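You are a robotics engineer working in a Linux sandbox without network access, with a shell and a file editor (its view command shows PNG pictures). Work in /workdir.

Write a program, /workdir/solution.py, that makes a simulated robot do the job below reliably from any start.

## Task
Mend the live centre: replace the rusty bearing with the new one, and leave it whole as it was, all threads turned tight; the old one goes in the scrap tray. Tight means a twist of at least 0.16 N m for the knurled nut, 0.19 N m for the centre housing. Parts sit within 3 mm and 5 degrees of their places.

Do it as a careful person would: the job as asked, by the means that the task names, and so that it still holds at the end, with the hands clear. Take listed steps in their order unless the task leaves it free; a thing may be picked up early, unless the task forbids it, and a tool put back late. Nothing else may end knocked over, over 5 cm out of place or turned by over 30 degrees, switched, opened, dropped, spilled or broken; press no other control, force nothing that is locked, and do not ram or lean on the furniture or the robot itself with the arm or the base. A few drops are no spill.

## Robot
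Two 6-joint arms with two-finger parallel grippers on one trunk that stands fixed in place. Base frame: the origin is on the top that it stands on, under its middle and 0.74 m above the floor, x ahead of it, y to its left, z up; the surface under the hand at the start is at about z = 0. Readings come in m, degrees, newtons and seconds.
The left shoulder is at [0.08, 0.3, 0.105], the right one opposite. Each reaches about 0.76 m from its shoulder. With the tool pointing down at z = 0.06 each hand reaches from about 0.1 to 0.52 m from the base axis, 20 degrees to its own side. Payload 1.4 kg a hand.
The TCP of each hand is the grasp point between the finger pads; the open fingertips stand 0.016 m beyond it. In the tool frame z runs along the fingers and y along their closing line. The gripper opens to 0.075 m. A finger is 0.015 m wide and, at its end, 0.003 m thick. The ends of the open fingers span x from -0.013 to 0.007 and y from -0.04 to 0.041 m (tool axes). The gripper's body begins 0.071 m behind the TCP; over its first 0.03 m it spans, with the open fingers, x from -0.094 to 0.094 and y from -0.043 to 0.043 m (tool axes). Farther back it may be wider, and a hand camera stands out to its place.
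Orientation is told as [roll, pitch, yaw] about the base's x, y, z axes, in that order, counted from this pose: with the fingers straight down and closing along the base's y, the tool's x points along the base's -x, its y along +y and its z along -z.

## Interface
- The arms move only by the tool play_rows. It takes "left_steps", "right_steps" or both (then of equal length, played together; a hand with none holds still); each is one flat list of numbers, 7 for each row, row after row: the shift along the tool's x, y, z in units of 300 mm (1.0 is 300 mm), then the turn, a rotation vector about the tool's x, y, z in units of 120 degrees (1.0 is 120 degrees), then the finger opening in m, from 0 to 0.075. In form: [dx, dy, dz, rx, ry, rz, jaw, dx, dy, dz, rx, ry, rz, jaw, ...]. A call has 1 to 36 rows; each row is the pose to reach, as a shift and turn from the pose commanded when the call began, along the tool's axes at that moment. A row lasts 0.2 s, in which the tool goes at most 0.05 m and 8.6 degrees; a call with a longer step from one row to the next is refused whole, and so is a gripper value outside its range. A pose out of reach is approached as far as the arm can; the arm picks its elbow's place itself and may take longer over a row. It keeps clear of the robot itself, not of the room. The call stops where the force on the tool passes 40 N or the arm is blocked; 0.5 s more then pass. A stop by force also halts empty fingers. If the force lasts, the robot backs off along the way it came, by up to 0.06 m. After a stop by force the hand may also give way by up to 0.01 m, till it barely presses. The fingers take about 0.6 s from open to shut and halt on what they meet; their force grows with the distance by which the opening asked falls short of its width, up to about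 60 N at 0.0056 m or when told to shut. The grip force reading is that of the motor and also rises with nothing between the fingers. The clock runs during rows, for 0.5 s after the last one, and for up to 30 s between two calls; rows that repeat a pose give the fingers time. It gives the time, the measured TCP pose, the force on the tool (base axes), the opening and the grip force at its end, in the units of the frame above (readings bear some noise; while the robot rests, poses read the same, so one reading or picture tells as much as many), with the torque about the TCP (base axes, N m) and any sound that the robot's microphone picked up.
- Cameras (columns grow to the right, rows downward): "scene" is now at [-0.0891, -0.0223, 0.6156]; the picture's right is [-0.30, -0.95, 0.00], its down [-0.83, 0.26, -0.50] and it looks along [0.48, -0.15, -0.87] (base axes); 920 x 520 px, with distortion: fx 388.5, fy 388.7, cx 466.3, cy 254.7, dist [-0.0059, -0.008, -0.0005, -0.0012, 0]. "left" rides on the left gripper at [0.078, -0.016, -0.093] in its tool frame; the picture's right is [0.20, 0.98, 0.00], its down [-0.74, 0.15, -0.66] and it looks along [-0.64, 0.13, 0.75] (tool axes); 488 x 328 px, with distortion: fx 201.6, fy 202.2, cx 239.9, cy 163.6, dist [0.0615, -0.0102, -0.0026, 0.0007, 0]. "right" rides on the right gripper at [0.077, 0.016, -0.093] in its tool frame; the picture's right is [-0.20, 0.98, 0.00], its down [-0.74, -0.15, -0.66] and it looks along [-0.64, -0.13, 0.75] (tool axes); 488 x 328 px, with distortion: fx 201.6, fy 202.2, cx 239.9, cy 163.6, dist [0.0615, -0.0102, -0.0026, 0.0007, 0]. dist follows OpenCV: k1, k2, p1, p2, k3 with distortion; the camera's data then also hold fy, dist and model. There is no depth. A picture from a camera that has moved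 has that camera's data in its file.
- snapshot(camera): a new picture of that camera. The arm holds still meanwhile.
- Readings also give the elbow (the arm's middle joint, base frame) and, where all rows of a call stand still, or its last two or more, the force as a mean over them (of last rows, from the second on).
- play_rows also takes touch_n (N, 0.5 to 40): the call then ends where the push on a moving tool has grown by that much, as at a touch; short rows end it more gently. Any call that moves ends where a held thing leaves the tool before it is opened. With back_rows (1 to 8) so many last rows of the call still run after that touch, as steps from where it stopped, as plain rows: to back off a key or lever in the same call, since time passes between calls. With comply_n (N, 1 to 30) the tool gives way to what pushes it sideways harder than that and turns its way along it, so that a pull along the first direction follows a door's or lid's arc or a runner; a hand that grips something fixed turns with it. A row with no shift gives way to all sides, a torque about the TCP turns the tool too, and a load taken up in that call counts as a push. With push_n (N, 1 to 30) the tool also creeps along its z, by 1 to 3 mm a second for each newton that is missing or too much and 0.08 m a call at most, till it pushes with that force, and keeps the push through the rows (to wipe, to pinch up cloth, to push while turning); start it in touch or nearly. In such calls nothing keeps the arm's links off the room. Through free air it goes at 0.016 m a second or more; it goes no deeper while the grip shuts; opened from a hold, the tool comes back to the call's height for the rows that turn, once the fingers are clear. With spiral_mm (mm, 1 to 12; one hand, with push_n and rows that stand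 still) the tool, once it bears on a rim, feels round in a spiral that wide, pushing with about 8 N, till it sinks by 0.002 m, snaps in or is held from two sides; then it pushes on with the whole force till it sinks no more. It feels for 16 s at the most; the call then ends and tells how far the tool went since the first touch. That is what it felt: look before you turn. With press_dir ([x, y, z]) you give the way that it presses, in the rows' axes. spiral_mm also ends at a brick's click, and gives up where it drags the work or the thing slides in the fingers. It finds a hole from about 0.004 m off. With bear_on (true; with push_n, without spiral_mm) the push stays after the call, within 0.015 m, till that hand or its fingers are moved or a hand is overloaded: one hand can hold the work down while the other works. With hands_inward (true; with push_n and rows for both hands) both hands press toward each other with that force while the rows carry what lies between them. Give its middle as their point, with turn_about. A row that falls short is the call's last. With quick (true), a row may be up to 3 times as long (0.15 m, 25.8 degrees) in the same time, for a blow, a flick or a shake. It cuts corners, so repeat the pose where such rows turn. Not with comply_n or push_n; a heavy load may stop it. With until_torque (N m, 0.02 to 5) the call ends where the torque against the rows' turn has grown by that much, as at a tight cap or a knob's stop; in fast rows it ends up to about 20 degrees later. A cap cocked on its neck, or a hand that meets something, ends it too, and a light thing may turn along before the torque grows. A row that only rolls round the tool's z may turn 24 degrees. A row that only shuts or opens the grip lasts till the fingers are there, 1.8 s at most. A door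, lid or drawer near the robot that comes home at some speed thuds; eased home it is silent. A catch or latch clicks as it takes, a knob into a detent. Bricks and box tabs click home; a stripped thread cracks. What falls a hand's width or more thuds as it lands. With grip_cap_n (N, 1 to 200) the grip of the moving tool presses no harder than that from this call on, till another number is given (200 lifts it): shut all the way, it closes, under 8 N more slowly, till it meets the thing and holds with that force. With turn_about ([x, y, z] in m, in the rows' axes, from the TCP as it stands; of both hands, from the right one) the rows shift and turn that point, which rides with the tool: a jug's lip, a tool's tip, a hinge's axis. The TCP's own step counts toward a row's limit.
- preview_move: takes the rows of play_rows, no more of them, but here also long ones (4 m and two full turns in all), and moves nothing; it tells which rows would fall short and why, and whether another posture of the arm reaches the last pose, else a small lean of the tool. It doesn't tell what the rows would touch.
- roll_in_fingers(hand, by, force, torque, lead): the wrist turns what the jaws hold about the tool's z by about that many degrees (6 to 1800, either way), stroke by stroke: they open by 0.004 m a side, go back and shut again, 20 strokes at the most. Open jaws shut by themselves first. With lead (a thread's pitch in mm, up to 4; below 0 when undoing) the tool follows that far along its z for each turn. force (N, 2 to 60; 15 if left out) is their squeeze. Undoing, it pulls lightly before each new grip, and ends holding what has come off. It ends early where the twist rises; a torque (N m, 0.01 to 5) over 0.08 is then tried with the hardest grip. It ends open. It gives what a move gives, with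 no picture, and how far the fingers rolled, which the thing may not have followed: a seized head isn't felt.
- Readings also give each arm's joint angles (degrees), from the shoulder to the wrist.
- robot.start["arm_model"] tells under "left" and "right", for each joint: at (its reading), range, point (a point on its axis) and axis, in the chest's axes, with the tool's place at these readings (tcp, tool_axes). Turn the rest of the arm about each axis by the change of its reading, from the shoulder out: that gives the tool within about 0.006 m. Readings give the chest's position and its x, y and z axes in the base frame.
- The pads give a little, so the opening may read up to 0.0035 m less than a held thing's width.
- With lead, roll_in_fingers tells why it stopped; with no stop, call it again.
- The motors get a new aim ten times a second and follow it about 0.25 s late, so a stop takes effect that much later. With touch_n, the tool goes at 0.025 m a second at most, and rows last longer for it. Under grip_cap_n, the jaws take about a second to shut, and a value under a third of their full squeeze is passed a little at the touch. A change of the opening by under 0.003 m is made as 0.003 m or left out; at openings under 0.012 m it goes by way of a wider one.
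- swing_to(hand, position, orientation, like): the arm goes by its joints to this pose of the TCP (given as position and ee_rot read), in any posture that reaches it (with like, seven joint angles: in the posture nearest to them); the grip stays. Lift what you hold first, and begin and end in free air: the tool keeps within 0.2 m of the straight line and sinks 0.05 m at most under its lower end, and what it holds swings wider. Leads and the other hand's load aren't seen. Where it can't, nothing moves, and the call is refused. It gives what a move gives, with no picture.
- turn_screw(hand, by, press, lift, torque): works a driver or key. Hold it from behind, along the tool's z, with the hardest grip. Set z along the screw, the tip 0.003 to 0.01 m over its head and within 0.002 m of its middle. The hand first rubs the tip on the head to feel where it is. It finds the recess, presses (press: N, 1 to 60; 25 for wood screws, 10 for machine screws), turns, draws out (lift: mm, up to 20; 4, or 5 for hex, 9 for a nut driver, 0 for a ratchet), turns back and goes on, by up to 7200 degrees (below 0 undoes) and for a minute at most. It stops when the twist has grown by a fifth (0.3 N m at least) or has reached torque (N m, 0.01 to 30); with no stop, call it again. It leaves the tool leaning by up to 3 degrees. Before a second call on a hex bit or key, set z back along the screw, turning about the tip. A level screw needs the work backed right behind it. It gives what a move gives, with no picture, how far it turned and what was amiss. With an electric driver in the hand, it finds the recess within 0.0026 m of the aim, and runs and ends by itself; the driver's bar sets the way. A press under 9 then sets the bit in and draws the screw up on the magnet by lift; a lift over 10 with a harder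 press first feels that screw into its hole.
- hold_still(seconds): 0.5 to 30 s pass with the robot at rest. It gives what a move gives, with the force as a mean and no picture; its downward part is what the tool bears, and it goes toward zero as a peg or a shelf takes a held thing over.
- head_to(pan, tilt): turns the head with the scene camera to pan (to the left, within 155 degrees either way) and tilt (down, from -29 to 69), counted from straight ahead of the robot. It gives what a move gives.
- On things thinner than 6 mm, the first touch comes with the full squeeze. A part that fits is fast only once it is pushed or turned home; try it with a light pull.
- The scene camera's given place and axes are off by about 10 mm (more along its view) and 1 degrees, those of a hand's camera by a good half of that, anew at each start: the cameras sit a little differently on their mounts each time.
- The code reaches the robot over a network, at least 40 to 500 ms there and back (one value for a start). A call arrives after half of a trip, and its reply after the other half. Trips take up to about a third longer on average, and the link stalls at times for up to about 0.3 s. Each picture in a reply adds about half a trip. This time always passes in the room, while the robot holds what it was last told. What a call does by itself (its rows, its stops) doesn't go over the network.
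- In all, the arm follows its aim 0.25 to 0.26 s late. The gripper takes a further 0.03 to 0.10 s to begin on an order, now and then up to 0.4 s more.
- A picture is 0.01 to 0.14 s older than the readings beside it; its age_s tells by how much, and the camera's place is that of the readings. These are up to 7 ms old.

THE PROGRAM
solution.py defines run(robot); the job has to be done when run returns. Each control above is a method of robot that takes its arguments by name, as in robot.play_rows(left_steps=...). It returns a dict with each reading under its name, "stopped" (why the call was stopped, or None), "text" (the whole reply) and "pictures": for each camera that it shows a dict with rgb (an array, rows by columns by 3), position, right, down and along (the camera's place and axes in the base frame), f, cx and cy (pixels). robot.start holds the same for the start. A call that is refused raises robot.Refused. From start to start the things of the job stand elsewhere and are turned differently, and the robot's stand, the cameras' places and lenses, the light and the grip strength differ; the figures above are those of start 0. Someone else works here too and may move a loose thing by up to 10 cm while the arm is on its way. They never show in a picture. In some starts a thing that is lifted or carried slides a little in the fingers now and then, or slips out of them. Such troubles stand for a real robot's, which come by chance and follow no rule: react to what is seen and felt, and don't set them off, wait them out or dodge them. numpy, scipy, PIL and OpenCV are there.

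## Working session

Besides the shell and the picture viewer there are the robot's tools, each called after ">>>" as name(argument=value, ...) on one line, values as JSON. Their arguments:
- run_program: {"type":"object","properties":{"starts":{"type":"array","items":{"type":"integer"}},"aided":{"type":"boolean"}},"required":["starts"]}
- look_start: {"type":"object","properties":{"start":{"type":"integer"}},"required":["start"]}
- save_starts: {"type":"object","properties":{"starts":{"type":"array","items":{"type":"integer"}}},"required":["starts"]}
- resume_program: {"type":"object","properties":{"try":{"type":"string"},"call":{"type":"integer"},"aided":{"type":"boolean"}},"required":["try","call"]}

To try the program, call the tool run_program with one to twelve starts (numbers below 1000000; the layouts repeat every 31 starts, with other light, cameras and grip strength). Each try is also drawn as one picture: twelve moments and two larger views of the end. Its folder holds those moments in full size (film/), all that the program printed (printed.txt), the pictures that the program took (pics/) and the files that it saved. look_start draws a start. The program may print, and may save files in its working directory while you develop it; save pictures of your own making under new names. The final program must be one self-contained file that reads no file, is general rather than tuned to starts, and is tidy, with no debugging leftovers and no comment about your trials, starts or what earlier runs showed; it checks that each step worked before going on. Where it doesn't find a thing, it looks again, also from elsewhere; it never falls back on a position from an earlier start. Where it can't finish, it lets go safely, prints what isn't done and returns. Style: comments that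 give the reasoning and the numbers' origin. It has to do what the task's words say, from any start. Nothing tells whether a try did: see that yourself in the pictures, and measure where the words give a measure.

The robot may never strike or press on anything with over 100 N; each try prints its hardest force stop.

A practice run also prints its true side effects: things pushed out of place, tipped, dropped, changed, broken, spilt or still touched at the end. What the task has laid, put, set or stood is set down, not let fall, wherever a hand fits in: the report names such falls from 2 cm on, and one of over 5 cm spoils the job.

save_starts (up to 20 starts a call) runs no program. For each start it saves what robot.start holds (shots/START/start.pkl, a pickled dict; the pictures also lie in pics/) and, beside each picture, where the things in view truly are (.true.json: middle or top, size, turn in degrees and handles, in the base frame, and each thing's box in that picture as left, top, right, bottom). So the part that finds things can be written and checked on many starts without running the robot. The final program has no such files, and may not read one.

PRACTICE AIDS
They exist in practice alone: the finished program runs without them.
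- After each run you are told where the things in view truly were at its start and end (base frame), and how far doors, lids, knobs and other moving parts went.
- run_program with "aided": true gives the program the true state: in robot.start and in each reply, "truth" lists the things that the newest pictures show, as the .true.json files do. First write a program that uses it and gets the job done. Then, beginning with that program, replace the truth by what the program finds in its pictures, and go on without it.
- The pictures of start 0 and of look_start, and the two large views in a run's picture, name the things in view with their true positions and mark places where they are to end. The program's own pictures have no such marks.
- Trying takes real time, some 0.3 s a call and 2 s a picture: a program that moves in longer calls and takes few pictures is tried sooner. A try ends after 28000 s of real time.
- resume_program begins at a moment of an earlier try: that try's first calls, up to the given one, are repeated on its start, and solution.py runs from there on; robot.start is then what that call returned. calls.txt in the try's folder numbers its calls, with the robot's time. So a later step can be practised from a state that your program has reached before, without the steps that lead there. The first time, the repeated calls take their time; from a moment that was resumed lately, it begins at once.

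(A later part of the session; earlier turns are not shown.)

View /workdir/runs/023_start2/film.png

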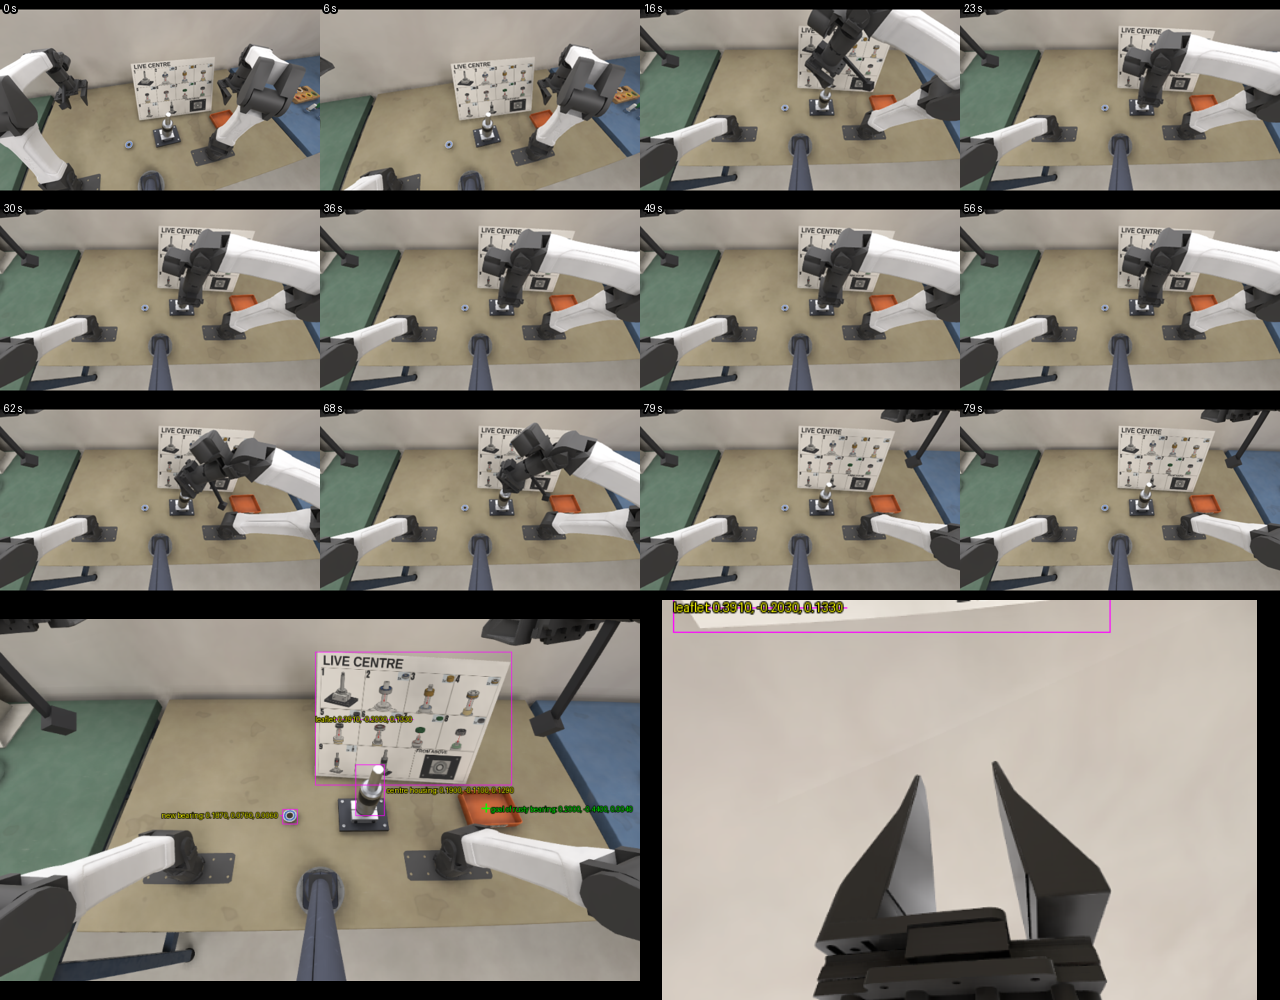

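```bash
cd /workdir; cut -c1-230 runs/023_start18/out.txt | sed -n '1,215p'
```

```text
  fingers left [0.99: o0.99 c0.97 t1.00] [0.0024, -0.0034, 0.0084, 0.0022, 0.0003, 0.0038]
  fingers right [1.00: o1.00 c1.00 t1.00] [-0.0026, -0.0038, -0.0079, -0.0027, -0.0014, 0.0001]
  feet [1.00: o1.00 c1.00 t1.00] [-0.0023, 0.003, -0.0163, -0.006, -0.0093, 0.0049]
  fixture [1.00: o1.00 c1.00 t0.97] [0.1903, -0.0598, -0.0003, 0.0078] 
  leaflet [0.96: o0.96 c0.93 t0.84] [0.3431, 0.0428, 0.0023, -91.8097]
    #1 t=2.3 swing l n=0 p=[407.1, 293.9, 105.2] e=[-1.2, -0.3, -1.3] F=[-1.1, -0.3, -0.6] Tz=-0.03 o=0.075 g=0.0 
        T new bearing [0.125, 0.155, 0.006] tilt 0 z [0.0, 0.011]
        T centre housing [0.19, -0.06, 0.124] tilt 0 z [0.046, 0.202]
        T scrap tray [0.2, -0.39, 0.013] tilt 0 z [0.0, 0.025]
        T leaflet [0.363, 0.042, 0.133] tilt 0 z [0.0, 0.265]
    #2 t=6.5 play_ l n=16 p=[286.2, 293.6, 408.1] e=[-0.3, -64.7, -1.4] F=[-0.5, 1.7, -3.8] Tz=-0.06 o=0.04 g=0.1 
    #3 t=7.7 swing r n=0 p=[399.5, -292.3, 122.1] e=[1.1, 0.5, -0.6] F=[-0.1, 0.1, 0.5] Tz=0.01 o=0.075 g=0.0 
    #4 t=10.8 play_ r n=9 p=[271.9, -297.0, 416.1] e=[-0.3, -66.4, 1.2] F=[0.1, 1.4, -1.0] Tz=-0.06 o=0.04 g=0.1 
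    #5 t=12.6 head_ r n=0 p=[272.0, -296.6, 416.4] e=[-0.4, -66.5, 1.5] F=[0.4, 1.0, -1.1] Tz=-0.07 o=0.04 g=0.0 
    #6 snapshot scene
  feet [1.00: o1.00 c0.99 t1.00] [-0.0022, 0.004, -0.0157, -0.0052, -0.0096, 0.0054]
  fixture [0.99: o0.99 c1.00 t0.97] [0.1903, -0.0595, -0.0, -0.0716] 
  leaflet [0.96: o0.96 c0.89 t0.83] [0.3433, 0.0428, 0.0025, -91.7377]
  tray [0.78: o0.78 c0.78 t0.88] [0.2045, -0.391, -0.0024, 91.786]
  spy new bearing [0.89: o0.89 c0.90 t0.98] [0.125, 0.1551, -0.0001, 0.0] tint [-0.   -0.77 -0.12]
  stance yaw_rel 0 tilt 10 room 31
    #7 t=17.1 play_ r n=8 p=[143.6, -141.1, 168.1] e=[0.6, -9.5, 59.7] F=[0.3, -0.4, 1.2] Tz=-0.01 o=0.04 g=0.1 
    #8 snapshot right
  fixture [0.86: o0.86 c1.00 t0.87] [-0.98, 0.3238, -0.1043, 3.8589, 0.8533, -3.4257] shift [ -0.56 -17.68   0.35   2.31  -4.09]
=== centre housing: park
  stance yaw_rel 0 tilt 35 room 97
    #9 t=20.4 play_ r n=6 p=[190.0, -40.0, 238.6] e=[1.7, -18.9, 58.0] F=[0.0, -0.7, 1.6] Tz=-0.03 o=0.06 g=0.2 
  swing (np.int64(245), np.int64(-120), np.int64(125), 0)
    #10 t=22.6 play_ r n=6 p=[189.2, -41.5, 158.7] e=[1.4, -4.2, 58.1] F=[-0.5, 0.8, 0.4] Tz=-0.04 o=0.06 g=0.1 
    #11 snapshot right
  fixture [1.00: o1.00 c1.00 t0.78] [-2.6334, 1.1629, -0.9034, 4.0563, -0.5467, -5.7943] shift [ 6.38 -0.28 -0.67  0.72 -0.19]
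  mounted centre housing [0.51: o0.51 c0.68 t0.78] [0.1898, -0.0601, 0.0454, -0.0] tint [-0.87 -0.1  -0.04]
  swing (np.int64(240), np.int64(-115), np.int64(125), 0)
    #12 t=29.2 play_ r n=22 p=[182.2, -46.4, 166.3] e=[-4.5, 1.8, -177.4] F=[-1.9, 2.3, 2.5] Tz=-0.08 o=0.023 g=56.3 
  stroke turned 0.65 twist 0.08 lag [-0.77 -0.78  1.05  1.09  1.21 -1.97]
    #13 t=35.9 play_ r n=27 p=[183.4, -46.2, 167.8] e=[-4.7, 2.2, -177.3] F=[-0.5, 2.4, 2.4] Tz=-0.09 o=0.0228 g=55.8 
        T centre housing [0.19, -0.06, 0.126] tilt 0 z [0.048, 0.204]
  stroke turned 1.31 twist 0.09 lag [-0.74 -0.63  0.95  1.34  0.92 -1.78]
    #14 t=42.4 play_ r n=27 p=[182.4, -46.0, 168.0] e=[-4.8, 1.3, -177.7] F=[0.6, 1.7, 2.2] Tz=-0.08 o=0.0228 g=55.7 
  stroke turned 1.96 twist 0.08 lag [-0.44 -0.83  1.13  1.16  0.1  -1.96]
    #15 t=49.1 play_ r n=27 p=[182.1, -46.1, 168.5] e=[-4.7, 1.3, -177.3] F=[-2.1, 0.9, 2.0] Tz=-0.09 o=0.023 g=55.2 
        T centre housing [0.19, -0.06, 0.128] tilt 0 z [0.05, 0.206]
  stroke turned 2.61 twist 0.09 lag [-0.46 -0.85  1.04  1.12  0.1  -1.58]
    #16 t=55.8 play_ r n=27 p=[183.2, -46.8, 170.4] e=[-4.7, 1.6, -177.6] F=[-0.2, 0.7, 4.1] Tz=-0.1 o=0.0227 g=55.6 
  stroke turned 3.26 twist 0.1 lag [-0.42 -0.74  1.1   1.11 -0.2  -1.83]
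    #17 t=62.5 play_ r n=27 p=[184.2, -46.5, 170.6] e=[-4.4, 2.3, -177.3] F=[-0.2, 2.6, 2.9] Tz=-0.06 o=0.0228 g=55.5 
  stroke turned 3.92 twist 0.06 lag [-0.61 -0.84  1.09  1.19  0.77 -1.69]
    #18 t=64.2 play_ r n=3 p=[183.6, -46.1, 168.4] e=[-3.8, 2.1, -177.1] F=[-0.3, -2.2, -2.2] Tz=0.05 o=0.0418 g=0.1 
    #19 t=67.5 play_ r n=11 p=[180.4, -40.1, 165.0] e=[-0.3, -4.2, 64.3] F=[-1.1, -2.0, -1.7] Tz=0.03 o=0.0418 g=0.1 
    #20 t=69.8 play_ r n=6 p=[182.0, -44.6, 178.9] e=[2.9, -39.1, 57.2] F=[1.0, 2.3, 1.9] Tz=0.04 o=0.0498 g=0.1 
    #21 t=71.3 play_ r n=3 p=[181.3, -42.5, 174.8] e=[4.1, -38.5, 56.5] F=[-1.2, -0.8, 0.6] Tz=0.01 o=0.0498 g=0.1 
    #22 t=72.9 play_ r n=3 p=[181.5, -42.9, 179.1] e=[4.1, -39.3, 56.6] F=[0.1, 0.9, -0.7] Tz=-0.04 o=0.0498 g=0.0 
    #23 t=74.4 play_ r n=3 p=[181.4, -42.3, 176.3] e=[4.2, -38.8, 56.6] F=[-1.2, -0.3, 1.6] Tz=-0.07 o=0.0498 g=0.0 
    #24 t=76.1 play_ r n=3 p=[182.5, -42.4, 176.2] e=[3.9, -38.9, 56.7] F=[-1.2, -1.2, 4.9] Tz=-0.02 o=0.0227 g=56.3 
    #25 t=78.2 play_ r n=6 p=[185.0, -40.1, 189.8] e=[1.8, -39.9, 72.9] F=[-1.3, -1.3, -9.0] Tz=-0.06 o=0.0227 g=56.8 
        T centre housing [0.191, -0.057, 0.142] tilt 1 z [0.063, 0.22]
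    #26 t=80.5 play_ r n=7 p=[185.3, -38.0, 271.4] e=[1.4, -40.9, 73.5] F=[-0.3, -1.8, -9.3] Tz=-0.01 o=0.0227 g=56.2 
        T centre housing [0.192, -0.054, 0.223] tilt 2 z [0.144, 0.302]
=== centre housing: park
  housing spot [ 0.43 -0.36  0.  ] 0.08463534498214721 0.07
  stance yaw_rel 0 tilt 35 room 85
    #27 t=85.8 play_ r n=20 p=[452.1, -340.8, 157.7] e=[4.3, -40.1, -13.9] F=[0.2, 0.1, -4.8] Tz=0.04 o=0.0227 g=55.9 
        T centre housing [0.449, -0.34, 0.11] tilt 1 z [0.032, 0.189]
    #28 snapshot right
  held centre housing [0.78: o0.78 c0.86 t0.75] [0.0007, -0.0007, 0.0056, -0.0024, -0.0325, -0.0] tint [-1.24 -0.1  -0.04]
  grasp [63.82 -0.73 92.45] level at 33.0
  held est-true mm [-12.62 -20.57   3.25] tilt est 3.1 true 1
    #29 t=88.2 play_ r n=4 p=[455.3, -340.6, 133.6] e=[4.3, -37.9, -13.9] F=[-0.4, -0.1, -5.0] Tz=-0.01 o=0.0227 g=55.4 
        T centre housing [0.451, -0.34, 0.087] tilt 2 z [0.008, 0.166]
    #30 t=90.2 play_ r n=5 p=[458.3, -341.3, 124.9] e=[4.2, -39.0, -13.9] F=[-2.1, -0.9, 2.1] Tz=0.0 o=0.0227 g=56.0 
        T centre housing [0.455, -0.34, 0.078] tilt 1 z [0.0, 0.157]
  touch: over 2.9 depth 5 side [ 6.   -0.68]
    #31 t=92.1 play_ r n=3 p=[455.8, -341.4, 117.0] e=[3.9, -38.0, -13.8] F=[0.2, -0.9, 1.6] Tz=0.06 o=0.0566 g=0.1 
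    #32 t=94.0 play_ r n=5 p=[456.2, -339.7, 185.4] e=[4.3, -37.7, -13.8] F=[-2.4, 0.7, -2.1] Tz=0.01 o=0.0566 g=0.0 
=== knurled nut: park
  stance yaw_rel 0 tilt 0 room 81
    #33 t=97.6 play_ r n=12 p=[182.0, -42.5, 155.0] e=[0.0, -3.8, 59.0] F=[2.9, 2.2, 1.4] Tz=0.02 o=0.0496 g=0.0 
  swing (np.int64(240), np.int64(-115), np.int64(125), 0)
    #34 t=99.2 play_ r n=4 p=[181.9, -40.3, 132.1] e=[0.0, -4.1, 58.5] F=[2.1, 2.9, 1.8] Tz=-0.01 o=0.0496 g=0.0 
    #35 snapshot right
        T brass sleeve [0.19, -0.06, 0.07] tilt 0 z [0.063, 0.077]
        T thrust race [0.19, -0.06, 0.083] tilt 0 z [0.077, 0.089]
        T red bearing [0.19, -0.06, 0.102] tilt 0 z [0.097, 0.106]
        T green seal [0.19, -0.06, 0.11] tilt 0 z [0.106, 0.114]
        T knurled nut [0.19, -0.06, 0.121] tilt 0 z [0.115, 0.127]
        T rusty bearing [0.19, -0.06, 0.058] tilt 0 z [0.052, 0.063]
  fixture [1.00: o1.00 c1.00 t0.82] [-3.0671, 1.3914, -0.9475, 4.1141, -0.9123, -6.2268] shift [ 1.21 -0.6  -0.81 -0.   -0.24]
  mounted knurled nut [0.67: o0.67 c0.94 t0.84] [0.1914, -0.058, 0.113, 0.0] tint [-0.97 -0.36 -0.09]
  swing (np.int64(240), np.int64(-115), np.int64(125), 0)
    #36 t=105.4 play_ r n=22 p=[183.4, -46.1, 140.3] e=[-4.6, 2.4, -177.4] F=[-0.8, 1.6, 1.1] Tz=-0.03 o=0.0282 g=56.4 
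  stroke turned 0.65 twist 0.03 lag [-0.51 -0.71  0.75  1.43  1.11 -1.69]
    #37 t=112.1 play_ r n=27 p=[183.0, -46.1, 141.2] e=[-4.6, 2.3, -177.4] F=[-1.8, 1.4, 1.0] Tz=-0.08 o=0.0287 g=56.3 
        T knurled nut [0.19, -0.06, 0.123] tilt 0 z [0.117, 0.129]
  stroke turned 1.31 twist 0.08 lag [-0.53 -0.71  0.79  1.33  1.15 -1.75]
    #38 t=118.8 play_ r n=27 p=[181.8, -46.2, 142.3] e=[-4.7, 2.1, -177.7] F=[-1.3, 1.5, 0.6] Tz=-0.1 o=0.0288 g=56.1 
  stroke turned 1.96 twist 0.1 lag [-0.7  -0.67  0.78  1.32  1.3  -2.23]
    #39 t=125.6 play_ r n=27 p=[181.9, -46.2, 143.4] e=[-4.6, 2.1, -177.5] F=[-2.3, 1.7, 1.8] Tz=-0.04 o=0.0283 g=55.5 
        T knurled nut [0.19, -0.06, 0.125] tilt 0 z [0.119, 0.131]
  stroke turned 2.61 twist 0.04 lag [-0.69 -0.7   0.86  1.22  1.29 -2.02]
    #40 t=132.3 play_ r n=27 p=[183.2, -46.0, 144.2] e=[-4.4, 2.3, -177.3] F=[-2.0, 2.3, 0.7] Tz=-0.05 o=0.0284 g=55.3 
  stroke turned 3.26 twist 0.05 lag [-0.57 -0.95  1.    1.16  1.08 -1.65]
    #41 t=139.1 play_ r n=27 p=[182.5, -46.2, 144.4] e=[-4.5, 2.0, -177.6] F=[-1.4, 2.2, 1.3] Tz=-0.04 o=0.0287 g=55.8 
        T knurled nut [0.19, -0.06, 0.127] tilt 0 z [0.12, 0.133]
  stroke turned 3.92 twist 0.04 lag [-0.56 -0.88  0.81  1.28  1.37 -2.  ]
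    #42 t=145.8 play_ r n=27 p=[182.9, -46.2, 146.4] e=[-4.5, 2.2, -177.6] F=[-0.6, 0.8, -0.1] Tz=-0.06 o=0.0288 g=55.8 
  stroke turned 4.57 twist 0.06 lag [-0.53 -0.86  0.98  1.18  1.23 -1.96]
    #43 t=152.6 play_ r n=27 p=[182.5, -46.2, 146.8] e=[-4.5, 2.1, -177.7] F=[-0.5, 1.2, 0.1] Tz=-0.08 o=0.0282 g=56.4 
  stroke turned 5.22 twist 0.08 lag [-0.6  -0.86  0.86  1.28  1.27 -2.13]
    #44 t=159.4 play_ r n=27 p=[182.1, -46.2, 147.5] e=[-4.6, 2.1, -177.7] F=[-0.7, 1.5, 1.2] Tz=-0.04 o=0.0285 g=56.1 
        T knurled nut [0.19, -0.06, 0.129] tilt 0 z [0.123, 0.135]
  stroke turned 5.88 twist 0.04 lag [-0.68 -0.8   0.71  1.36  1.28 -2.16]
    #45 t=166.1 play_ r n=27 p=[182.5, -46.2, 149.0] e=[-4.6, 2.4, -177.1] F=[0.0, 3.0, 2.1] Tz=-0.05 o=0.0289 g=56.0 
  stroke turned 6.53 twist 0.05 lag [-0.69 -0.62  0.8   1.3   1.07 -1.56]
    #46 t=167.8 play_ r n=3 p=[181.0, -47.0, 148.5] e=[-4.1, 2.2, -177.0] F=[-0.2, -2.7, -2.1] Tz=0.03 o=0.0499 g=0.2 
    #47 t=170.8 play_ r n=11 p=[177.4, -43.3, 145.1] e=[-0.7, -4.6, 64.2] F=[-1.5, -3.3, -1.9] Tz=0.07 o=0.0499 g=0.1 
    #48 t=172.2 play_ r n=2 p=[181.4, -41.4, 143.9] e=[-0.4, -5.1, 58.4] F=[-1.2, -2.1, -1.1] Tz=0.0 o=0.0499 g=0.0 
    #49 snapshot right
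  fixture [1.00: o1.00 c0.99 t0.82] [-3.0713, 1.3968, -1.0298, 4.2317, -1.3148, -6.6165] shift [-0.83  0.26  0.36  0.39 -0.04]
  mounted knurled nut [0.70: o0.70 c0.98 t0.86] [0.1924, -0.0586, 0.1215, 0.0] tint [-0.92 -0.36 -0.09]
    #50 t=174.4 play_ r n=3 p=[179.5, -41.4, 144.0] e=[-0.5, -4.9, 58.1] F=[-0.8, -1.5, -0.8] Tz=0.03 o=0.0499 g=0.0 
    #51 t=175.9 play_ r n=3 p=[182.2, -41.5, 143.8] e=[-0.7, -5.1, 58.2] F=[-0.9, -1.1, -1.4] Tz=-0.06 o=0.0499 g=0.0 
    #52 t=177.4 play_ r n=3 p=[180.8, -41.7, 144.1] e=[-0.8, -4.9, 58.2] F=[-1.2, -1.6, -0.9] Tz=0.07 o=0.0499 g=0.0 
    #53 t=180.4 play_ r n=3 p=[179.4, -41.3, 143.7] e=[-0.5, -4.7, 58.3] F=[0.2, -1.3, -0.2] Tz=0.04 o=0.029 g=16.1 
    #54 t=182.3 play_ r n=5 p=[180.1, -43.8, 147.9] e=[-1.8, -3.7, 72.6] F=[-1.1, -2.5, -2.7] Tz=-0.04 o=0.029 g=16.3 
        T knurled nut [0.191, -0.062, 0.134] tilt 1 z [0.127, 0.14]
    #55 t=183.3 play_ r n=1 p=[180.0, -42.7, 155.8] e=[-1.7, -4.3, 72.9] F=[0.5, -0.3, -1.6] Tz=-0.07 o=0.029 g=17.1 
        T knurled nut [0.192, -0.061, 0.141] tilt 0 z [0.135, 0.147]
=== knurled nut: park
  stance yaw_rel 0 tilt 0 room 36
    #56 t=186.1 play_ r n=8 p=[160.8, 77.9, 51.9] e=[-0.7, -4.6, 68.2] F=[0.5, 0.7, 1.1] Tz=0.03 o=0.029 g=16.7 
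        T knurled nut [0.177, 0.056, 0.036] tilt 1 z [0.03, 0.043]
    #57 snapshot right
  held knurled nut [0.76: o0.76 c0.91 t0.77] [0.002, -0.0008, -0.0043, 0.0031, 0.0623, -0.0] tint [-1.02 -0.36 -0.09]
  grasp [-3.61 -0.78 23.88] level at 3.6
  held est-true mm [ 3.05  5.63 -4.73] tilt est 3.3 true 0
  bare 0.6925073
    #58 t=188.8 play_ r n=6 p=[163.0, 77.1, 22.5] e=[-0.9, -5.0, 67.7] F=[0.5, 0.7, 1.5] Tz=0.06 o=0.029 g=17.0 
        T knurled nut [0.177, 0.056, 0.007] tilt 0 z [0.001, 0.013]
    #59 t=190.1 play_ r n=2 p=[160.3, 78.5, 21.2] e=[-0.6, -5.1, 68.2] F=[0.3, 1.6, 6.0] Tz=-0.05 o=0.029 g=16.2 
    #60 t=191.4 play_ r n=2 p=[163.0, 77.3, 20.8] e=[-0.9, -5.0, 67.9] F=[0.5, 1.8, 7.2] Tz=-0.01 o=0.029 g=16.2 
  touch: over -6.5 depth 13 side [1.54 0.02]
    #61 t=193.2 play_ r n=3 p=[162.2, 77.2, 20.1] e=[-0.6, -5.0, 67.9] F=[0.0, 0.9, 3.7] Tz=-0.06 o=0.044 g=0.1 
    #62 t=194.7 play_ r n=3 p=[163.7, 75.5, 49.5] e=[-1.0, -4.4, 67.9] F=[-0.4, 0.6, -2.9] Tz=-0.06 o=0.044 g=0.0 
=== green seal: park
  stance yaw_rel 0 tilt 0 room 72
    #63 t=197.1 play_ r n=7 p=[179.4, -42.8, 156.6] e=[-0.7, -4.2, 57.7] F=[1.6, 3.3, 1.3] Tz=0.02 o=0.05 g=0.1 
    #64 t=198.8 play_ r n=4 p=[181.5, -41.4, 123.9] e=[-1.0, -4.7, 57.8] F=[0.8, 2.7, 1.4] Tz=-0.02 o=0.05 g=0.0 
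    #65 snapshot right
  fixture [1.00: o1.00 c1.00 t0.83] [-3.0762, 1.4935, -0.9656, 4.0759, -1.3405, -6.569] shift [ 0.12  0.41 -0.78 -0.05 -0.01]
  mounted green seal [0.83: o0.83 c0.92 t0.65] [0.1903, -0.0605, 0.1071, 0.0] tint [-0.52 -0.45  0.43]
    #66 t=200.9 play_ r n=3 p=[180.8, -42.1, 124.1] e=[-0.7, -4.5, 58.1] F=[0.7, 1.4, -1.6] Tz=-0.05 o=0.05 g=0.1 
    #67 t=203.8 play_ r n=3 p=[180.1, -41.6, 125.8] e=[-1.0, -4.8, 58.0] F=[0.7, 0.2, 0.5] Tz=0.01 o=0.0265 g=15.9 
        T green seal [0.19, -0.06, 0.111] tilt 2 z [0.106, 0.115]
    #68 t=205.7 play_ r n=5 p=[180.1, -42.8, 132.0] e=[-0.7, -4.5, 57.9] F=[-2.3, -2.4, -1.9] Tz=-0.02 o=0.0265 g=15.5 
        T green seal [0.19, -0.061, 0.118] tilt 2 z [0.113, 0.122]
    #69 t=207.2 play_ r n=3 p=[181.5, -43.1, 158.5] e=[-1.0, -4.7, 57.9] F=[-2.3, -2.9, -2.5] Tz=-0.04 o=0.0265 g=16.2 
        T green seal [0.19, -0.06, 0.144] tilt 2 z [0.14, 0.149]
=== green seal: park
  stance yaw_rel -25 tilt 0 room 32
    #70 t=210.3 play_ r n=9 p=[182.2, -179.6, 45.1] e=[0.8, -4.2, 12.9] F=[-0.5, -0.2, 0.7] Tz=0.04 o=0.0265 g=16.2 
        T green seal [0.184, -0.193, 0.032] tilt 1 z [0.028, 0.037]
    #71 snapshot right
        T black distance ring [0.19, -0.06, 0.093] tilt 0 z [0.089, 0.097]
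  held green seal [0.72: o0.76 c0.87 t0.36] [0.0013, -0.0004, -0.0023, -0.0011, -0.0126, -0.0] tint [-1.02 -0.47  0.49]
  grasp [-2.81 -0.43 21.44] level at -0.7
  held est-true mm [-4.15 -3.25 -2.22] tilt est 0.4 true 1
  bare 0.65862197
    #72 t=213.1 play_ r n=6 p=[179.4, -181.0, 17.2] e=[0.3, -3.8, 12.9] F=[0.1, -0.1, 7.9] Tz=0.0 o=0.0265 g=16.5 
        T green seal [0.182, -0.194, 0.004] tilt 2 z [0.0, 0.009]
    #73 t=214.9 play_ r n=4 p=[179.3, -181.0, 16.9] e=[0.4, -3.7, 12.8] F=[0.1, 0.3, 13.9] Tz=0.06 o=0.0265 g=17.1 
  touch: over -2.4 depth 9 side [-3.79 -2.04]
    #74 t=216.7 play_ r n=3 p=[180.4, -183.4, 17.8] e=[0.5, -4.2, 12.7] F=[0.4, 0.7, 1.4] Tz=-0.03 o=0.0425 g=0.0 
        T green seal [0.182, -0.194, 0.004] tilt 0 z [0.0, 0.008]
    #75 t=218.2 play_ r n=3 p=[180.1, -183.7, 52.8] e=[1.0, -4.3, 12.6] F=[-0.5, 0.6, -1.8] Tz=-0.05 o=0.0425 g=0.1 
=== red bearing: park
  stance yaw_rel 0 tilt 0 room 63
    #76 t=221.2 play_ r n=8 p=[178.5, -43.1, 159.8] e=[-0.7, -4.7, 57.7] F=[1.1, 2.2, 0.7] Tz=-0.01 o=0.0505 g=0.1 
    #77 t=223.1 play_ r n=5 p=[181.1, -41.1, 115.9] e=[-0.7, -4.8, 57.9] F=[-0.8, 0.5, 1.1] Tz=-0.07 o=0.0505 g=0.0 
    #78 snapshot right
  fixture [1.00: o1.00 c1.00 t0.79] [-3.111, 1.4339, -1.1243, 4.1546, -1.2433, -6.5421] shift [ 0.54  0.1   0.9  -0.06  0.14]
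  mounted red bearing [0.73: o0.73 c0.66 t0.60] [0.1913, -0.0593, 0.0961, 0.0] tint [-0.47  0.36 -0.35]
    #79 t=225.4 play_ r n=3 p=[181.0, -42.8, 115.7] e=[-0.7, -4.5, 57.9] F=[-0.3, -0.1, 1.3] Tz=-0.04 o=0.0505 g=0.2 
    #80 t=228.8 play_ r n=3 p=[180.7, -43.2, 114.3] e=[-0.8, -4.1, 58.0] F=[-0.4, 0.9, 3.1] Tz=-0.02 o=0.0305 g=16.7 
    #81 t=231.0 play_ r n=6 p=[179.8, -42.6, 120.8] e=[-0.9, -4.2, 58.2] F=[0.0, 0.6, -1.9] Tz=-0.02 o=0.0305 g=16.7 
        T red bearing [0.19, -0.06, 0.107] tilt 0 z [0.102, 0.112]
    #82 t=232.7 play_ r n=4 p=[180.7, -43.0, 154.0] e=[-0.5, -4.4, 58.0] F=[-0.2, -1.3, -2.6] Tz=-0.04 o=0.0305 g=16.9 
        T red bearing [0.19, -0.06, 0.141] tilt 0 z [0.137, 0.146]
=== red bearing: park
  stance yaw_rel -50 tilt -0 room 32
    #83 t=235.5 play_ r n=8 p=[67.7, -122.0, 43.3] e=[1.8, -3.3, 31.3] F=[0.9, -1.0, 1.2] Tz=0.01 o=0.0305 g=16.2 
        T red bearing [0.082, -0.145, 0.03] tilt 1 z [0.025, 0.035]
    #84 snapshot right
  held red bearing [0.52: o0.58 c0.55 t0.26] [0.0005, -0.0, -0.0047, -0.0002, 0.0544, 0.0] tint [-0.67  0.36 -0.35]
  grasp [-3.03 -0.01 22.37] level at 2.6
  held est-true mm [-5.06  8.22 -1.71] tilt est 3.2 true 1
  bare 0.71760964
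    #85 t=238.2 play_ r n=6 p=[66.2, -123.8, 18.9] e=[1.5, -2.9, 31.3] F=[1.3, 0.0, 9.5] Tz=-0.08 o=0.0305 g=16.7 
        T red bearing [0.081, -0.147, 0.006] tilt 1 z [0.001, 0.011]
  touch: over -1.4 depth 5 side [-0.95 -3.44]
    #86 t=239.9 play_ r n=3 p=[67.3, -124.1, 20.1] e=[2.3, -3.2, 31.3] F=[0.5, 2.1, 0.9] Tz=-0.02 o=0.0455 g=0.0 
    #87 t=241.4 play_ r n=3 p=[68.0, -124.8, 54.6] e=[2.6, -3.4, 31.3] F=[-0.5, -0.1, -2.0] Tz=-0.04 o=0.0455 g=0.0 
=== distance ring: park
  stance yaw_rel 0 tilt 0 room 55
    #88 t=244.3 play_ r n=7 p=[178.8, -44.0, 158.9] e=[-0.4, -4.3, 57.5] F=[0.5, 1.7, 1.7] Tz=-0.02 o=0.0505 g=0.0 
    #89 t=246.1 play_ r n=5 p=[179.2, -41.8, 105.6] e=[-0.8, -4.5, 58.1] F=[0.6, -0.8, 0.7] Tz=-0.05 o=0.0505 g=0.1 
    #90 snapshot right
  fixture [1.00: o1.00 c1.00 t0.85] [-3.2858, 1.4619, -1.1505, 4.2154, -1.0721, -6.4835] shift [ 1.07 -0.73  0.02 -0.23 -0.06]
  mounted distance ring [0.43: o0.43 c0.83 t0.81] [0.19, -0.0605, 0.0871, 0.0] tint [-1.06 -0.33 -0.09]
    #91 t=248.3 play_ r n=3 p=[179.7, -42.2, 106.1] e=[-0.5, -4.3, 58.3] F=[-1.5, -3.2, -1.1] Tz=-0.06 o=0.0505 g=0.0 
    #92 t=249.9 play_ r n=3 p=[179.5, -41.4, 107.2] e=[-0.9, -4.5, 58.3] F=[-0.3, 0.5, -1.3] Tz=-0.02 o=0.0505 g=0.0 
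    #93 t=253.2 play_ r n=3 p=[180.4, -40.8, 108.7] e=[-0.4, -4.8, 58.2] F=[0.5, -0.2, 0.3] Tz=-0.03 o=0.0231 g=16.6 
    #94 t=255.1 play_ r n=5 p=[180.1, -41.3, 114.9] e=[-0.7, -4.5, 58.4] F=[-0.8, -1.0, -2.0] Tz=-0.05 o=0.0231 g=16.6 
        T black distance ring [0.19, -0.06, 0.099] tilt 0 z [0.095, 0.103]
    #95 t=256.8 play_ r n=4 p=[180.0, -39.8, 158.9] e=[-0.3, -4.9, 58.3] F=[-0.9, -3.4, -1.9] Tz=0.05 o=0.0231 g=16.4 
        T black distance ring [0.19, -0.059, 0.144] tilt 0 z [0.14, 0.148]
```

View /workdir/runs/023_start2/views/v030_right.jpg

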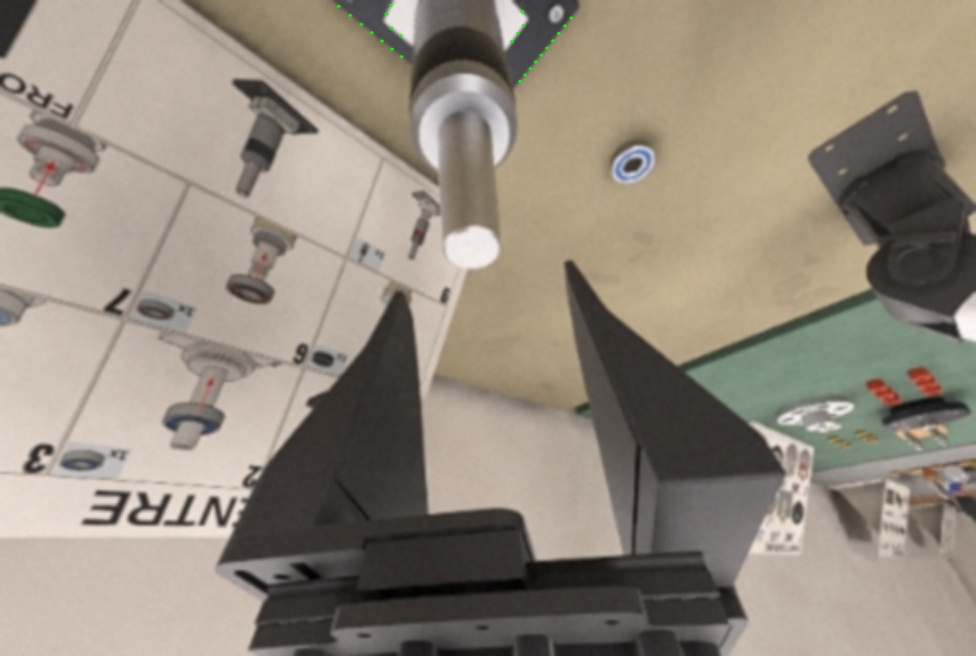

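```bash
cd /workdir; cut -c1-330 runs/023_start18/out.txt | sed -n '216,400p' | grep -v "^    #1[0-3][0-9] " 
```

```text
=== distance ring: park
  stance yaw_rel -30 tilt 0 room 31
    #96 t=259.8 play_ r n=9 p=[234.2, -225.6, 46.8] e=[1.0, -4.3, -12.7] F=[-0.8, 0.0, 2.0] Tz=0.01 o=0.0231 g=16.6 
        T black distance ring [0.232, -0.23, 0.034] tilt 1 z [0.03, 0.038]
    #97 snapshot right
  held distance ring [0.67: o0.80 c0.93 t0.34] [0.0031, -0.0006, -0.0029, 0.0011, -0.0552, 0.0] tint [-1.48 -0.21 -0.06]
  grasp [-3.36 -0.57 22.69] level at -3.0
  held est-true mm [ -5.37 -11.71  -3.56] tilt est 2.9 true 1
  bare 0.84857494
    #98 t=262.5 play_ r n=6 p=[230.7, -226.0, 16.6] e=[1.0, -3.9, -13.2] F=[-0.3, 0.1, 5.7] Tz=0.03 o=0.0231 g=16.4 
        T black distance ring [0.229, -0.231, 0.004] tilt 0 z [0.0, 0.008]
    #99 t=263.8 play_ r n=2 p=[230.5, -226.0, 16.3] e=[1.0, -3.9, -13.2] F=[0.4, -0.1, 10.8] Tz=-0.01 o=0.0231 g=16.4 
  touch: over -4.5 depth 9 side [-1.79 -2.05]
=== thrust race: park
  stance yaw_rel 0 tilt 0 room 43
  fixture [1.00: o1.00 c1.00 t0.72] [-3.2044, 1.5106, -1.1806, 4.3031, -1.1761, -6.5538] shift [-0.67  0.09 -0.04  0.15 -0.11]
  mounted thrust race [0.73: o0.73 c0.83 t0.50] [0.1909, -0.0588, 0.077, -0.0] tint [-0.07 -0.3  -0.07]
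        T thrust race [0.19, -0.06, 0.09] tilt 0 z [0.084, 0.096]
        T thrust race [0.192, -0.057, 0.146] tilt 1 z [0.139, 0.152]
=== thrust race: park
  stance yaw_rel -5 tilt 0 room 25
        T thrust race [0.106, 0.037, 0.035] tilt 0 z [0.029, 0.041]
  held thrust race [0.61: o0.66 c0.72 t0.30] [0.0031, 0.0, -0.0017, -0.001, -0.0515, -0.0] tint [-0.53 -0.27 -0.07]
  grasp [-3.85  0.04 19.97] level at -3.0
  held est-true mm [ 1.52  9.96 -2.33] tilt est 3.3 true 0
  bare 0.7358512
        T thrust race [0.106, 0.033, 0.007] tilt 1 z [0.001, 0.014]
  touch: over -2.1 depth 9 side [ 0.86 -2.61]
=== brass spacer: park
  stance yaw_rel 0 tilt 0 room 29
  fixture [1.00: o1.00 c1.00 t0.67] [-3.3207, 1.5221, -1.2597, 4.3713, -0.7668, -6.5526] shift [ 1.58 -0.74  0.29 -0.12  0.  ]
  mounted brass spacer [0.73: o0.73 c0.96 t0.53] [0.191, -0.0587, 0.063, 0.0] tint [-0.4   0.74  0.22]
  fixture [1.00: o1.00 c1.00 t0.67] [-3.3281, 1.5584, -1.2423, 4.1084, -1.0485, -6.5976] shift [-0.18  1.24 -0.42  0.04  0.21]
  mounted brass spacer [0.70: o0.70 c0.95 t0.52] [0.1905, -0.0588, 0.0634, 0.0] tint [-0.38  0.74  0.22]
        T brass sleeve [0.19, -0.06, 0.077] tilt 0 z [0.07, 0.084]
        T brass sleeve [0.19, -0.059, 0.147] tilt 0 z [0.14, 0.154]
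=== brass spacer: park
  stance yaw_rel -60 tilt 0 room 31
        T brass sleeve [0.294, -0.23, 0.038] tilt 0 z [0.031, 0.045]
  held brass spacer [0.30: o0.88 c0.92 t0.15] [0.0027, -0.0003, -0.0016, -0.0014, -0.0512, -0.0] tint [-0.95  0.95  0.29]
  grasp [-0.54  0.   21.31] level at 0.2
  held est-true mm [ -9.1  -12.74  -2.1 ] tilt est 0.2 true 0
  bare 0.8100601
        T brass sleeve [0.292, -0.23, 0.007] tilt 0 z [0.0, 0.014]
  touch: over -2.6 depth 9 side [-1.53 -2.6 ]
=== rusty bearing: scrap
  stance yaw_rel 0 tilt 0 room 18
    #140 snapshot right
  fixture [1.00: o1.00 c1.00 t0.70] [-3.3446, 1.4875, -1.2762, 4.4466, -0.8052, -6.5632] shift [ 0.09 -1.42  0.69 -0.05 -0.23]
  mounted rusty bearing [0.57: o0.57 c0.87 t0.52] [0.1894, -0.0606, 0.0463, 0.0] tint [-0.76  0.48 -0.11]
    #141 t=340.5 play_ r n=3 p=[178.8, -40.4, 69.9] e=[-0.5, -4.8, 58.1] F=[-0.4, -0.3, 0.8] Tz=-0.03 o=0.0501 g=0.0 
    #142 t=343.0 play_ r n=3 p=[178.8, -40.2, 69.8] e=[-0.3, -4.8, 58.2] F=[0.3, 0.7, 6.7] Tz=-0.05 o=0.0366 g=17.2 
    #143 t=344.7 play_ r n=3 p=[179.2, -40.6, 69.2] e=[-0.3, -4.8, 58.2] F=[-0.3, 0.7, 1.1] Tz=-0.01 o=0.0496 g=0.0 
    #144 t=346.0 play_ r n=2 p=[178.1, -41.4, 70.8] e=[-0.2, -4.4, 58.3] F=[-0.7, -2.2, -0.5] Tz=0.0 o=0.0496 g=0.0 
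    #145 snapshot right
  fixture [1.00: o1.00 c1.00 t0.71] [-3.2633, 1.6109, -1.3014, 4.1649, -0.7782, -6.4944] shift [ 0.27  1.26 -0.67  0.01  0.18]
  mounted rusty bearing [0.22: o0.87 c0.94 t0.11] [0.1898, -0.0598, 0.0524, -0.0] tint [-0.98  0.08 -0.11]
    #146 t=348.4 play_ r n=3 p=[178.9, -42.0, 71.3] e=[-0.4, -4.3, 58.3] F=[-0.8, -0.4, -1.1] Tz=-0.05 o=0.0496 g=0.0 
    #147 t=350.0 play_ r n=3 p=[177.6, -42.0, 72.7] e=[-0.1, -4.3, 58.3] F=[-0.7, 0.0, -1.9] Tz=-0.04 o=0.0496 g=0.0 
    #148 t=351.6 play_ r n=3 p=[178.6, -41.6, 71.8] e=[-0.3, -4.5, 58.4] F=[-0.3, -1.8, -1.2] Tz=-0.03 o=0.0496 g=0.0 
    #149 t=354.1 play_ r n=3 p=[179.0, -41.1, 71.9] e=[-0.5, -4.6, 58.4] F=[-1.0, -2.7, -0.7] Tz=-0.04 o=0.0342 g=17.1 
    #150 t=356.2 play_ r n=6 p=[178.2, -42.0, 80.0] e=[-0.3, -4.5, 58.3] F=[0.7, -0.6, -1.4] Tz=0.01 o=0.0342 g=16.7 
        T rusty bearing [0.19, -0.06, 0.064] tilt 0 z [0.059, 0.07]
    #151 t=358.5 play_ r n=7 p=[179.6, -40.9, 159.6] e=[-0.2, -4.7, 58.4] F=[-1.3, -4.0, -2.7] Tz=-0.02 o=0.0342 g=17.1 
        T rusty bearing [0.191, -0.058, 0.145] tilt 0 z [0.139, 0.15]
=== rusty bearing: scrap
  stance yaw_rel -20 tilt 0 room 34
    #152 t=362.1 play_ r n=12 p=[221.7, -388.3, 127.3] e=[0.8, -4.2, -55.1] F=[0.5, 0.2, -0.2] Tz=0.02 o=0.0342 g=16.8 
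        T rusty bearing [0.224, -0.375, 0.114] tilt 1 z [0.108, 0.12]
    #153 snapshot right
  tray [0.82: o0.82 c0.64 t0.88] [0.1777, -0.4088, 0.0023, 91.6381]
  stance yaw_rel -25 tilt 0 room 34
    #154 t=364.7 play_ r n=3 p=[195.3, -410.5, 135.3] e=[1.6, -4.9, -70.5] F=[1.7, -0.8, 1.4] Tz=0.05 o=0.0342 g=16.7 
        T rusty bearing [0.201, -0.395, 0.121] tilt 2 z [0.114, 0.127]
    #155 snapshot right
  tray [0.71: o0.71 c0.72 t0.86] [0.1746, -0.4064, 0.0092, 91.5188]
    #156 t=368.0 play_ r n=7 p=[191.8, -408.2, 42.5] e=[1.4, -4.3, -71.1] F=[-0.2, 0.0, 1.5] Tz=0.06 o=0.0342 g=16.9 
        T rusty bearing [0.197, -0.391, 0.029] tilt 1 z [0.023, 0.035]
    #157 t=370.0 play_ r n=5 p=[191.1, -409.2, 24.6] e=[1.1, -4.2, -71.1] F=[-0.3, 0.1, 1.3] Tz=-0.01 o=0.0342 g=16.8 
        T rusty bearing [0.197, -0.391, 0.011] tilt 1 z [0.005, 0.017]
    #158 t=371.2 play_ r n=2 p=[192.0, -409.8, 24.4] e=[1.5, -4.7, -71.1] F=[2.6, -1.0, 1.7] Tz=0.02 o=0.0342 g=16.8 
  touch: over -5.8 depth 9 side [ 0.23 -2.24]
    #159 t=373.0 play_ r n=3 p=[191.3, -409.3, 22.3] e=[1.1, -4.2, -71.2] F=[-1.0, 1.9, 0.6] Tz=0.01 o=0.0492 g=0.1 
    #160 t=374.6 play_ r n=3 p=[192.6, -411.1, 58.4] e=[1.8, -4.9, -71.0] F=[1.1, 0.6, -1.8] Tz=-0.05 o=0.0492 g=0.0 
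=== new bearing: mount
  stance yaw_rel -45 tilt 0 room 30
    #161 t=379.8 play_ r n=21 p=[105.7, 168.8, 59.0] e=[2.7, -3.2, 29.8] F=[-1.5, -6.1, -1.8] Tz=-0.04 o=0.0532 g=0.2 ["right hand out of reach, approached as far as the arm can: row 20 (row 20: the arm would meet the robot's body; short by 0.013 m and 4.0 degrees)"]
    #162 t=380.9 swing r n=0 p=[105.8, 169.2, 59.4] e=[2.8, -3.4, 30.1] F=[1.2, 2.3, 1.0] Tz=0.02 o=0.0532 g=0.0 
    #163 snapshot right
  loose new bearing [0.56: o0.56 c0.99 t0.78] [0.1431, 0.1625, -0.0126, 0.0] off [ 18.07   7.48 -12.44] tint [-0.07 -0.67 -0.12]
  stance yaw_rel -45 tilt 0 room 37
    #164 t=382.8 play_ r n=3 p=[105.8, 169.1, 59.4] e=[2.7, -3.4, 30.1] F=[-0.6, 0.2, 0.1] Tz=0.02 o=0.0532 g=0.0 ["right hand out of reach, approached as far as the arm can: row 1 (row 1: the arm would meet the robot's body; short by 0.018 m and 2.0 degrees)"]
    #165 t=383.9 swing r n=0 p=[105.6, 169.1, 59.4] e=[2.7, -3.4, 30.2] F=[-0.5, 0.0, 0.3] Tz=0.02 o=0.0532 g=0.0 
PRINT New bearing: the arm was stopped on its way; trying again.
    #166 t=385.2 play_ r n=2 p=[105.5, 168.8, 59.4] e=[2.7, -3.3, 30.2] F=[-0.4, -1.4, -0.2] Tz=0.03 o=0.0532 g=0.1 
=== new bearing: mount
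  stance yaw_rel -45 tilt 0 room 37
    #167 t=386.3 play_ r n=3 p=[105.5, 168.9, 59.5] e=[2.7, -3.3, 30.2] F=[0.4, -2.3, -1.1] Tz=0.04 o=0.0532 g=0.1 ["right hand out of reach, approached as far as the arm can: row 1 (row 1: the arm would meet the robot's body; short by 0.023 m and 2.0 degrees)"]
    #168 t=387.4 swing r n=0 p=[105.5, 169.1, 59.5] e=[2.7, -3.4, 30.2] F=[-0.9, 0.1, -0.6] Tz=-0.02 o=0.0532 g=0.0 
PRINT New bearing: the arm was stopped on its way; trying again.
    #169 t=388.8 play_ r n=2 p=[105.5, 168.9, 59.5] e=[2.7, -3.3, 30.2] F=[-1.0, -0.6, -0.7] Tz=-0.02 o=0.0532 g=0.1 
=== new bearing: mount
  stance yaw_rel -45 tilt 0 room 37
    #170 t=390.0 play_ r n=3 p=[105.4, 168.8, 59.4] e=[2.7, -3.3, 30.2] F=[0.2, -1.6, -1.0] Tz=0.0 o=0.0532 g=0.1 ["right hand out of reach, approached as far as the arm can: row 1 (row 1: the arm would meet the robot's body; short by 0.023 m and 1.0 degrees)"]
    #171 t=391.1 swing r n=0 p=[105.4, 169.1, 59.4] e=[2.7, -3.4, 30.2] F=[0.7, 0.1, 0.1] Tz=0.02 o=0.0532 g=0.1 
PRINT New bearing: the arm was stopped on its way; trying again.
    #172 t=392.5 play_ r n=2 p=[104.9, 169.0, 59.4] e=[2.7, -3.4, 30.3] F=[-0.4, -1.0, -1.2] Tz=-0.01 o=0.0532 g=0.0 
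=== new bearing: mount
  stance yaw_rel -45 tilt 0 room 37
    #173 t=393.6 play_ r n=3 p=[104.9, 169.0, 59.4] e=[2.7, -3.4, 30.3] F=[-0.2, -0.1, -0.7] Tz=0.01 o=0.0532 g=0.0 ["right hand out of reach, approached as far as the arm can: row 1 (row 1: the arm would meet the robot's body; short by 0.023 m and 2.0 degrees)"]
    #174 t=394.7 swing r n=0 p=[105.1, 169.1, 59.4] e=[2.7, -3.4, 30.2] F=[-0.8, -0.1, -0.2] Tz=0.0 o=0.0532 g=0.0 
PRINT New bearing: the arm was stopped on its way; trying again.
    #175 t=395.8 play_ r n=2 p=[105.1, 169.1, 59.4] e=[2.7, -3.4, 30.2] F=[0.5, -1.0, -0.3] Tz=0.0 o=0.0532 g=0.1 ["right hand out of reach, approached as far as the arm can: row 1 (row 1: the arm would meet the robot's body; short by 0.004 m and 1.0 degrees)"]
    #176 t=396.9 swing r n=0 p=[105.3, 169.1, 59.4] e=[2.7, -3.4, 30.2] F=[-0.2, -1.1, 0.0] Tz=0.0 o=0.0532 g=0.1 
=== new bearing: mount
  stance yaw_rel -45 tilt 0 room 37
    #177 t=398.1 play_ r n=3 p=[105.3, 169.1, 59.4] e=[2.7, -3.4, 30.2] F=[-0.7, -0.4, -0.5] Tz=0.0 o=0.0532 g=0.1 ["right hand out of reach, approached as far as the arm can: row 1 (row 1: the arm would meet the robot's body; short by 0.02 m and 2.0 degrees)"]
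    #178 t=399.1 swing r n=0 p=[105.3, 169.1, 59.4] e=[2.7, -3.4, 30.2] F=[0.0, 0.1, -0.1] Tz=0.01 o=0.0532 g=0.1 
PRINT New bearing: the arm was stopped on its way; trying again.
    #179 t=400.2 play_ r n=2 p=[105.3, 169.1, 59.5] e=[2.7, -3.4, 30.2] F=[-0.1, -0.8, -0.6] Tz=-0.03 o=0.0532 g=0.1 ["right hand out of reach, approached as far as the arm can: row 1 (row 1: the arm would meet the robot's body; short by 0.004 m and 1.0 degrees)"]
    #180 t=401.4 swing r n=0 p=[105.3, 169.1, 59.5] e=[2.7, -3.4, 30.2] F=[-0.7, 0.0, -0.5] Tz=-0.01 o=0.0532 g=0.0 
=== new bearing: mount
  stance yaw_rel -45 tilt 0 room 37
    #181 t=402.7 play_ r n=3 p=[105.3, 169.1, 59.5] e=[2.7, -3.4, 30.2] F=[-0.2, 0.0, -0.2] Tz=-0.02 o=0.0532 g=0.1 ["right hand out of reach, approached as far as the arm can: row 1 (row 1: the arm would meet the robot's body; short by 0.02 m and 2.0 degrees)"]
    #182 t=403.9 swing r n=0 p=[105.3, 169.1, 59.5] e=[2.7, -3.4, 30.2] F=[-1.0, -0.5, -0.2] Tz=-0.01 o=0.0532 g=0.0 
PRINT New bearing: the arm was stopped on its way; trying again.
    #183 t=404.9 play_ r n=2 p=[105.3, 169.2, 59.5] e=[2.7, -3.4, 30.2] F=[-0.1, -0.6, -0.8] Tz=-0.02 o=0.0532 g=0.1 ["right hand out of reach, approached as far as the arm can: row 1 (row 1: the arm would meet the robot's body; short by 0.004 m and 1.0 degrees)"]
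    #184 t=406.1 swing r n=0 p=[105.3, 169.2, 59.5] e=[2.7, -3.4, 30.2] F=[-0.7, -0.9, -0.6] Tz=0.0 o=0.0532 g=0.1 
=== new bearing: mount
  stance yaw_rel -45 tilt 0 room 37
    #185 t=407.3 play_ r n=3 p=[105.3, 169.2, 59.5] e=[2.7, -3.4, 30.2] F=[0.3, -0.8, 0.1] Tz=-0.01 o=0.0532 g=0.1 ["right hand out of reach, approached as far as the arm can: row 1 (row 1: the arm would meet the robot's body; short by 0.02 m and 2.0 degrees)"]
   REFUSED swing_to it found no way there; nothing moved
Traceback (most recent call last):
  File "solution.py", line 1581, in run
    try: _run(Logged(robot))
         ~~~~^^^^^^^^^^^^^^^
  File "solution.py", line 1514, in run
    job.mend()
    ~~~~~~~~^^
  File "solution.py", line 1133, in mend
    self.carry(part, self.mount)
    ~~~~~~~~~~^^^^^^^^^^^^^^^^^^
  File "solution.py", line 1166, in carry
    self.take_up(part, arm)
    ~~~~~~~~~~~~^^^^^^^^^^^
```

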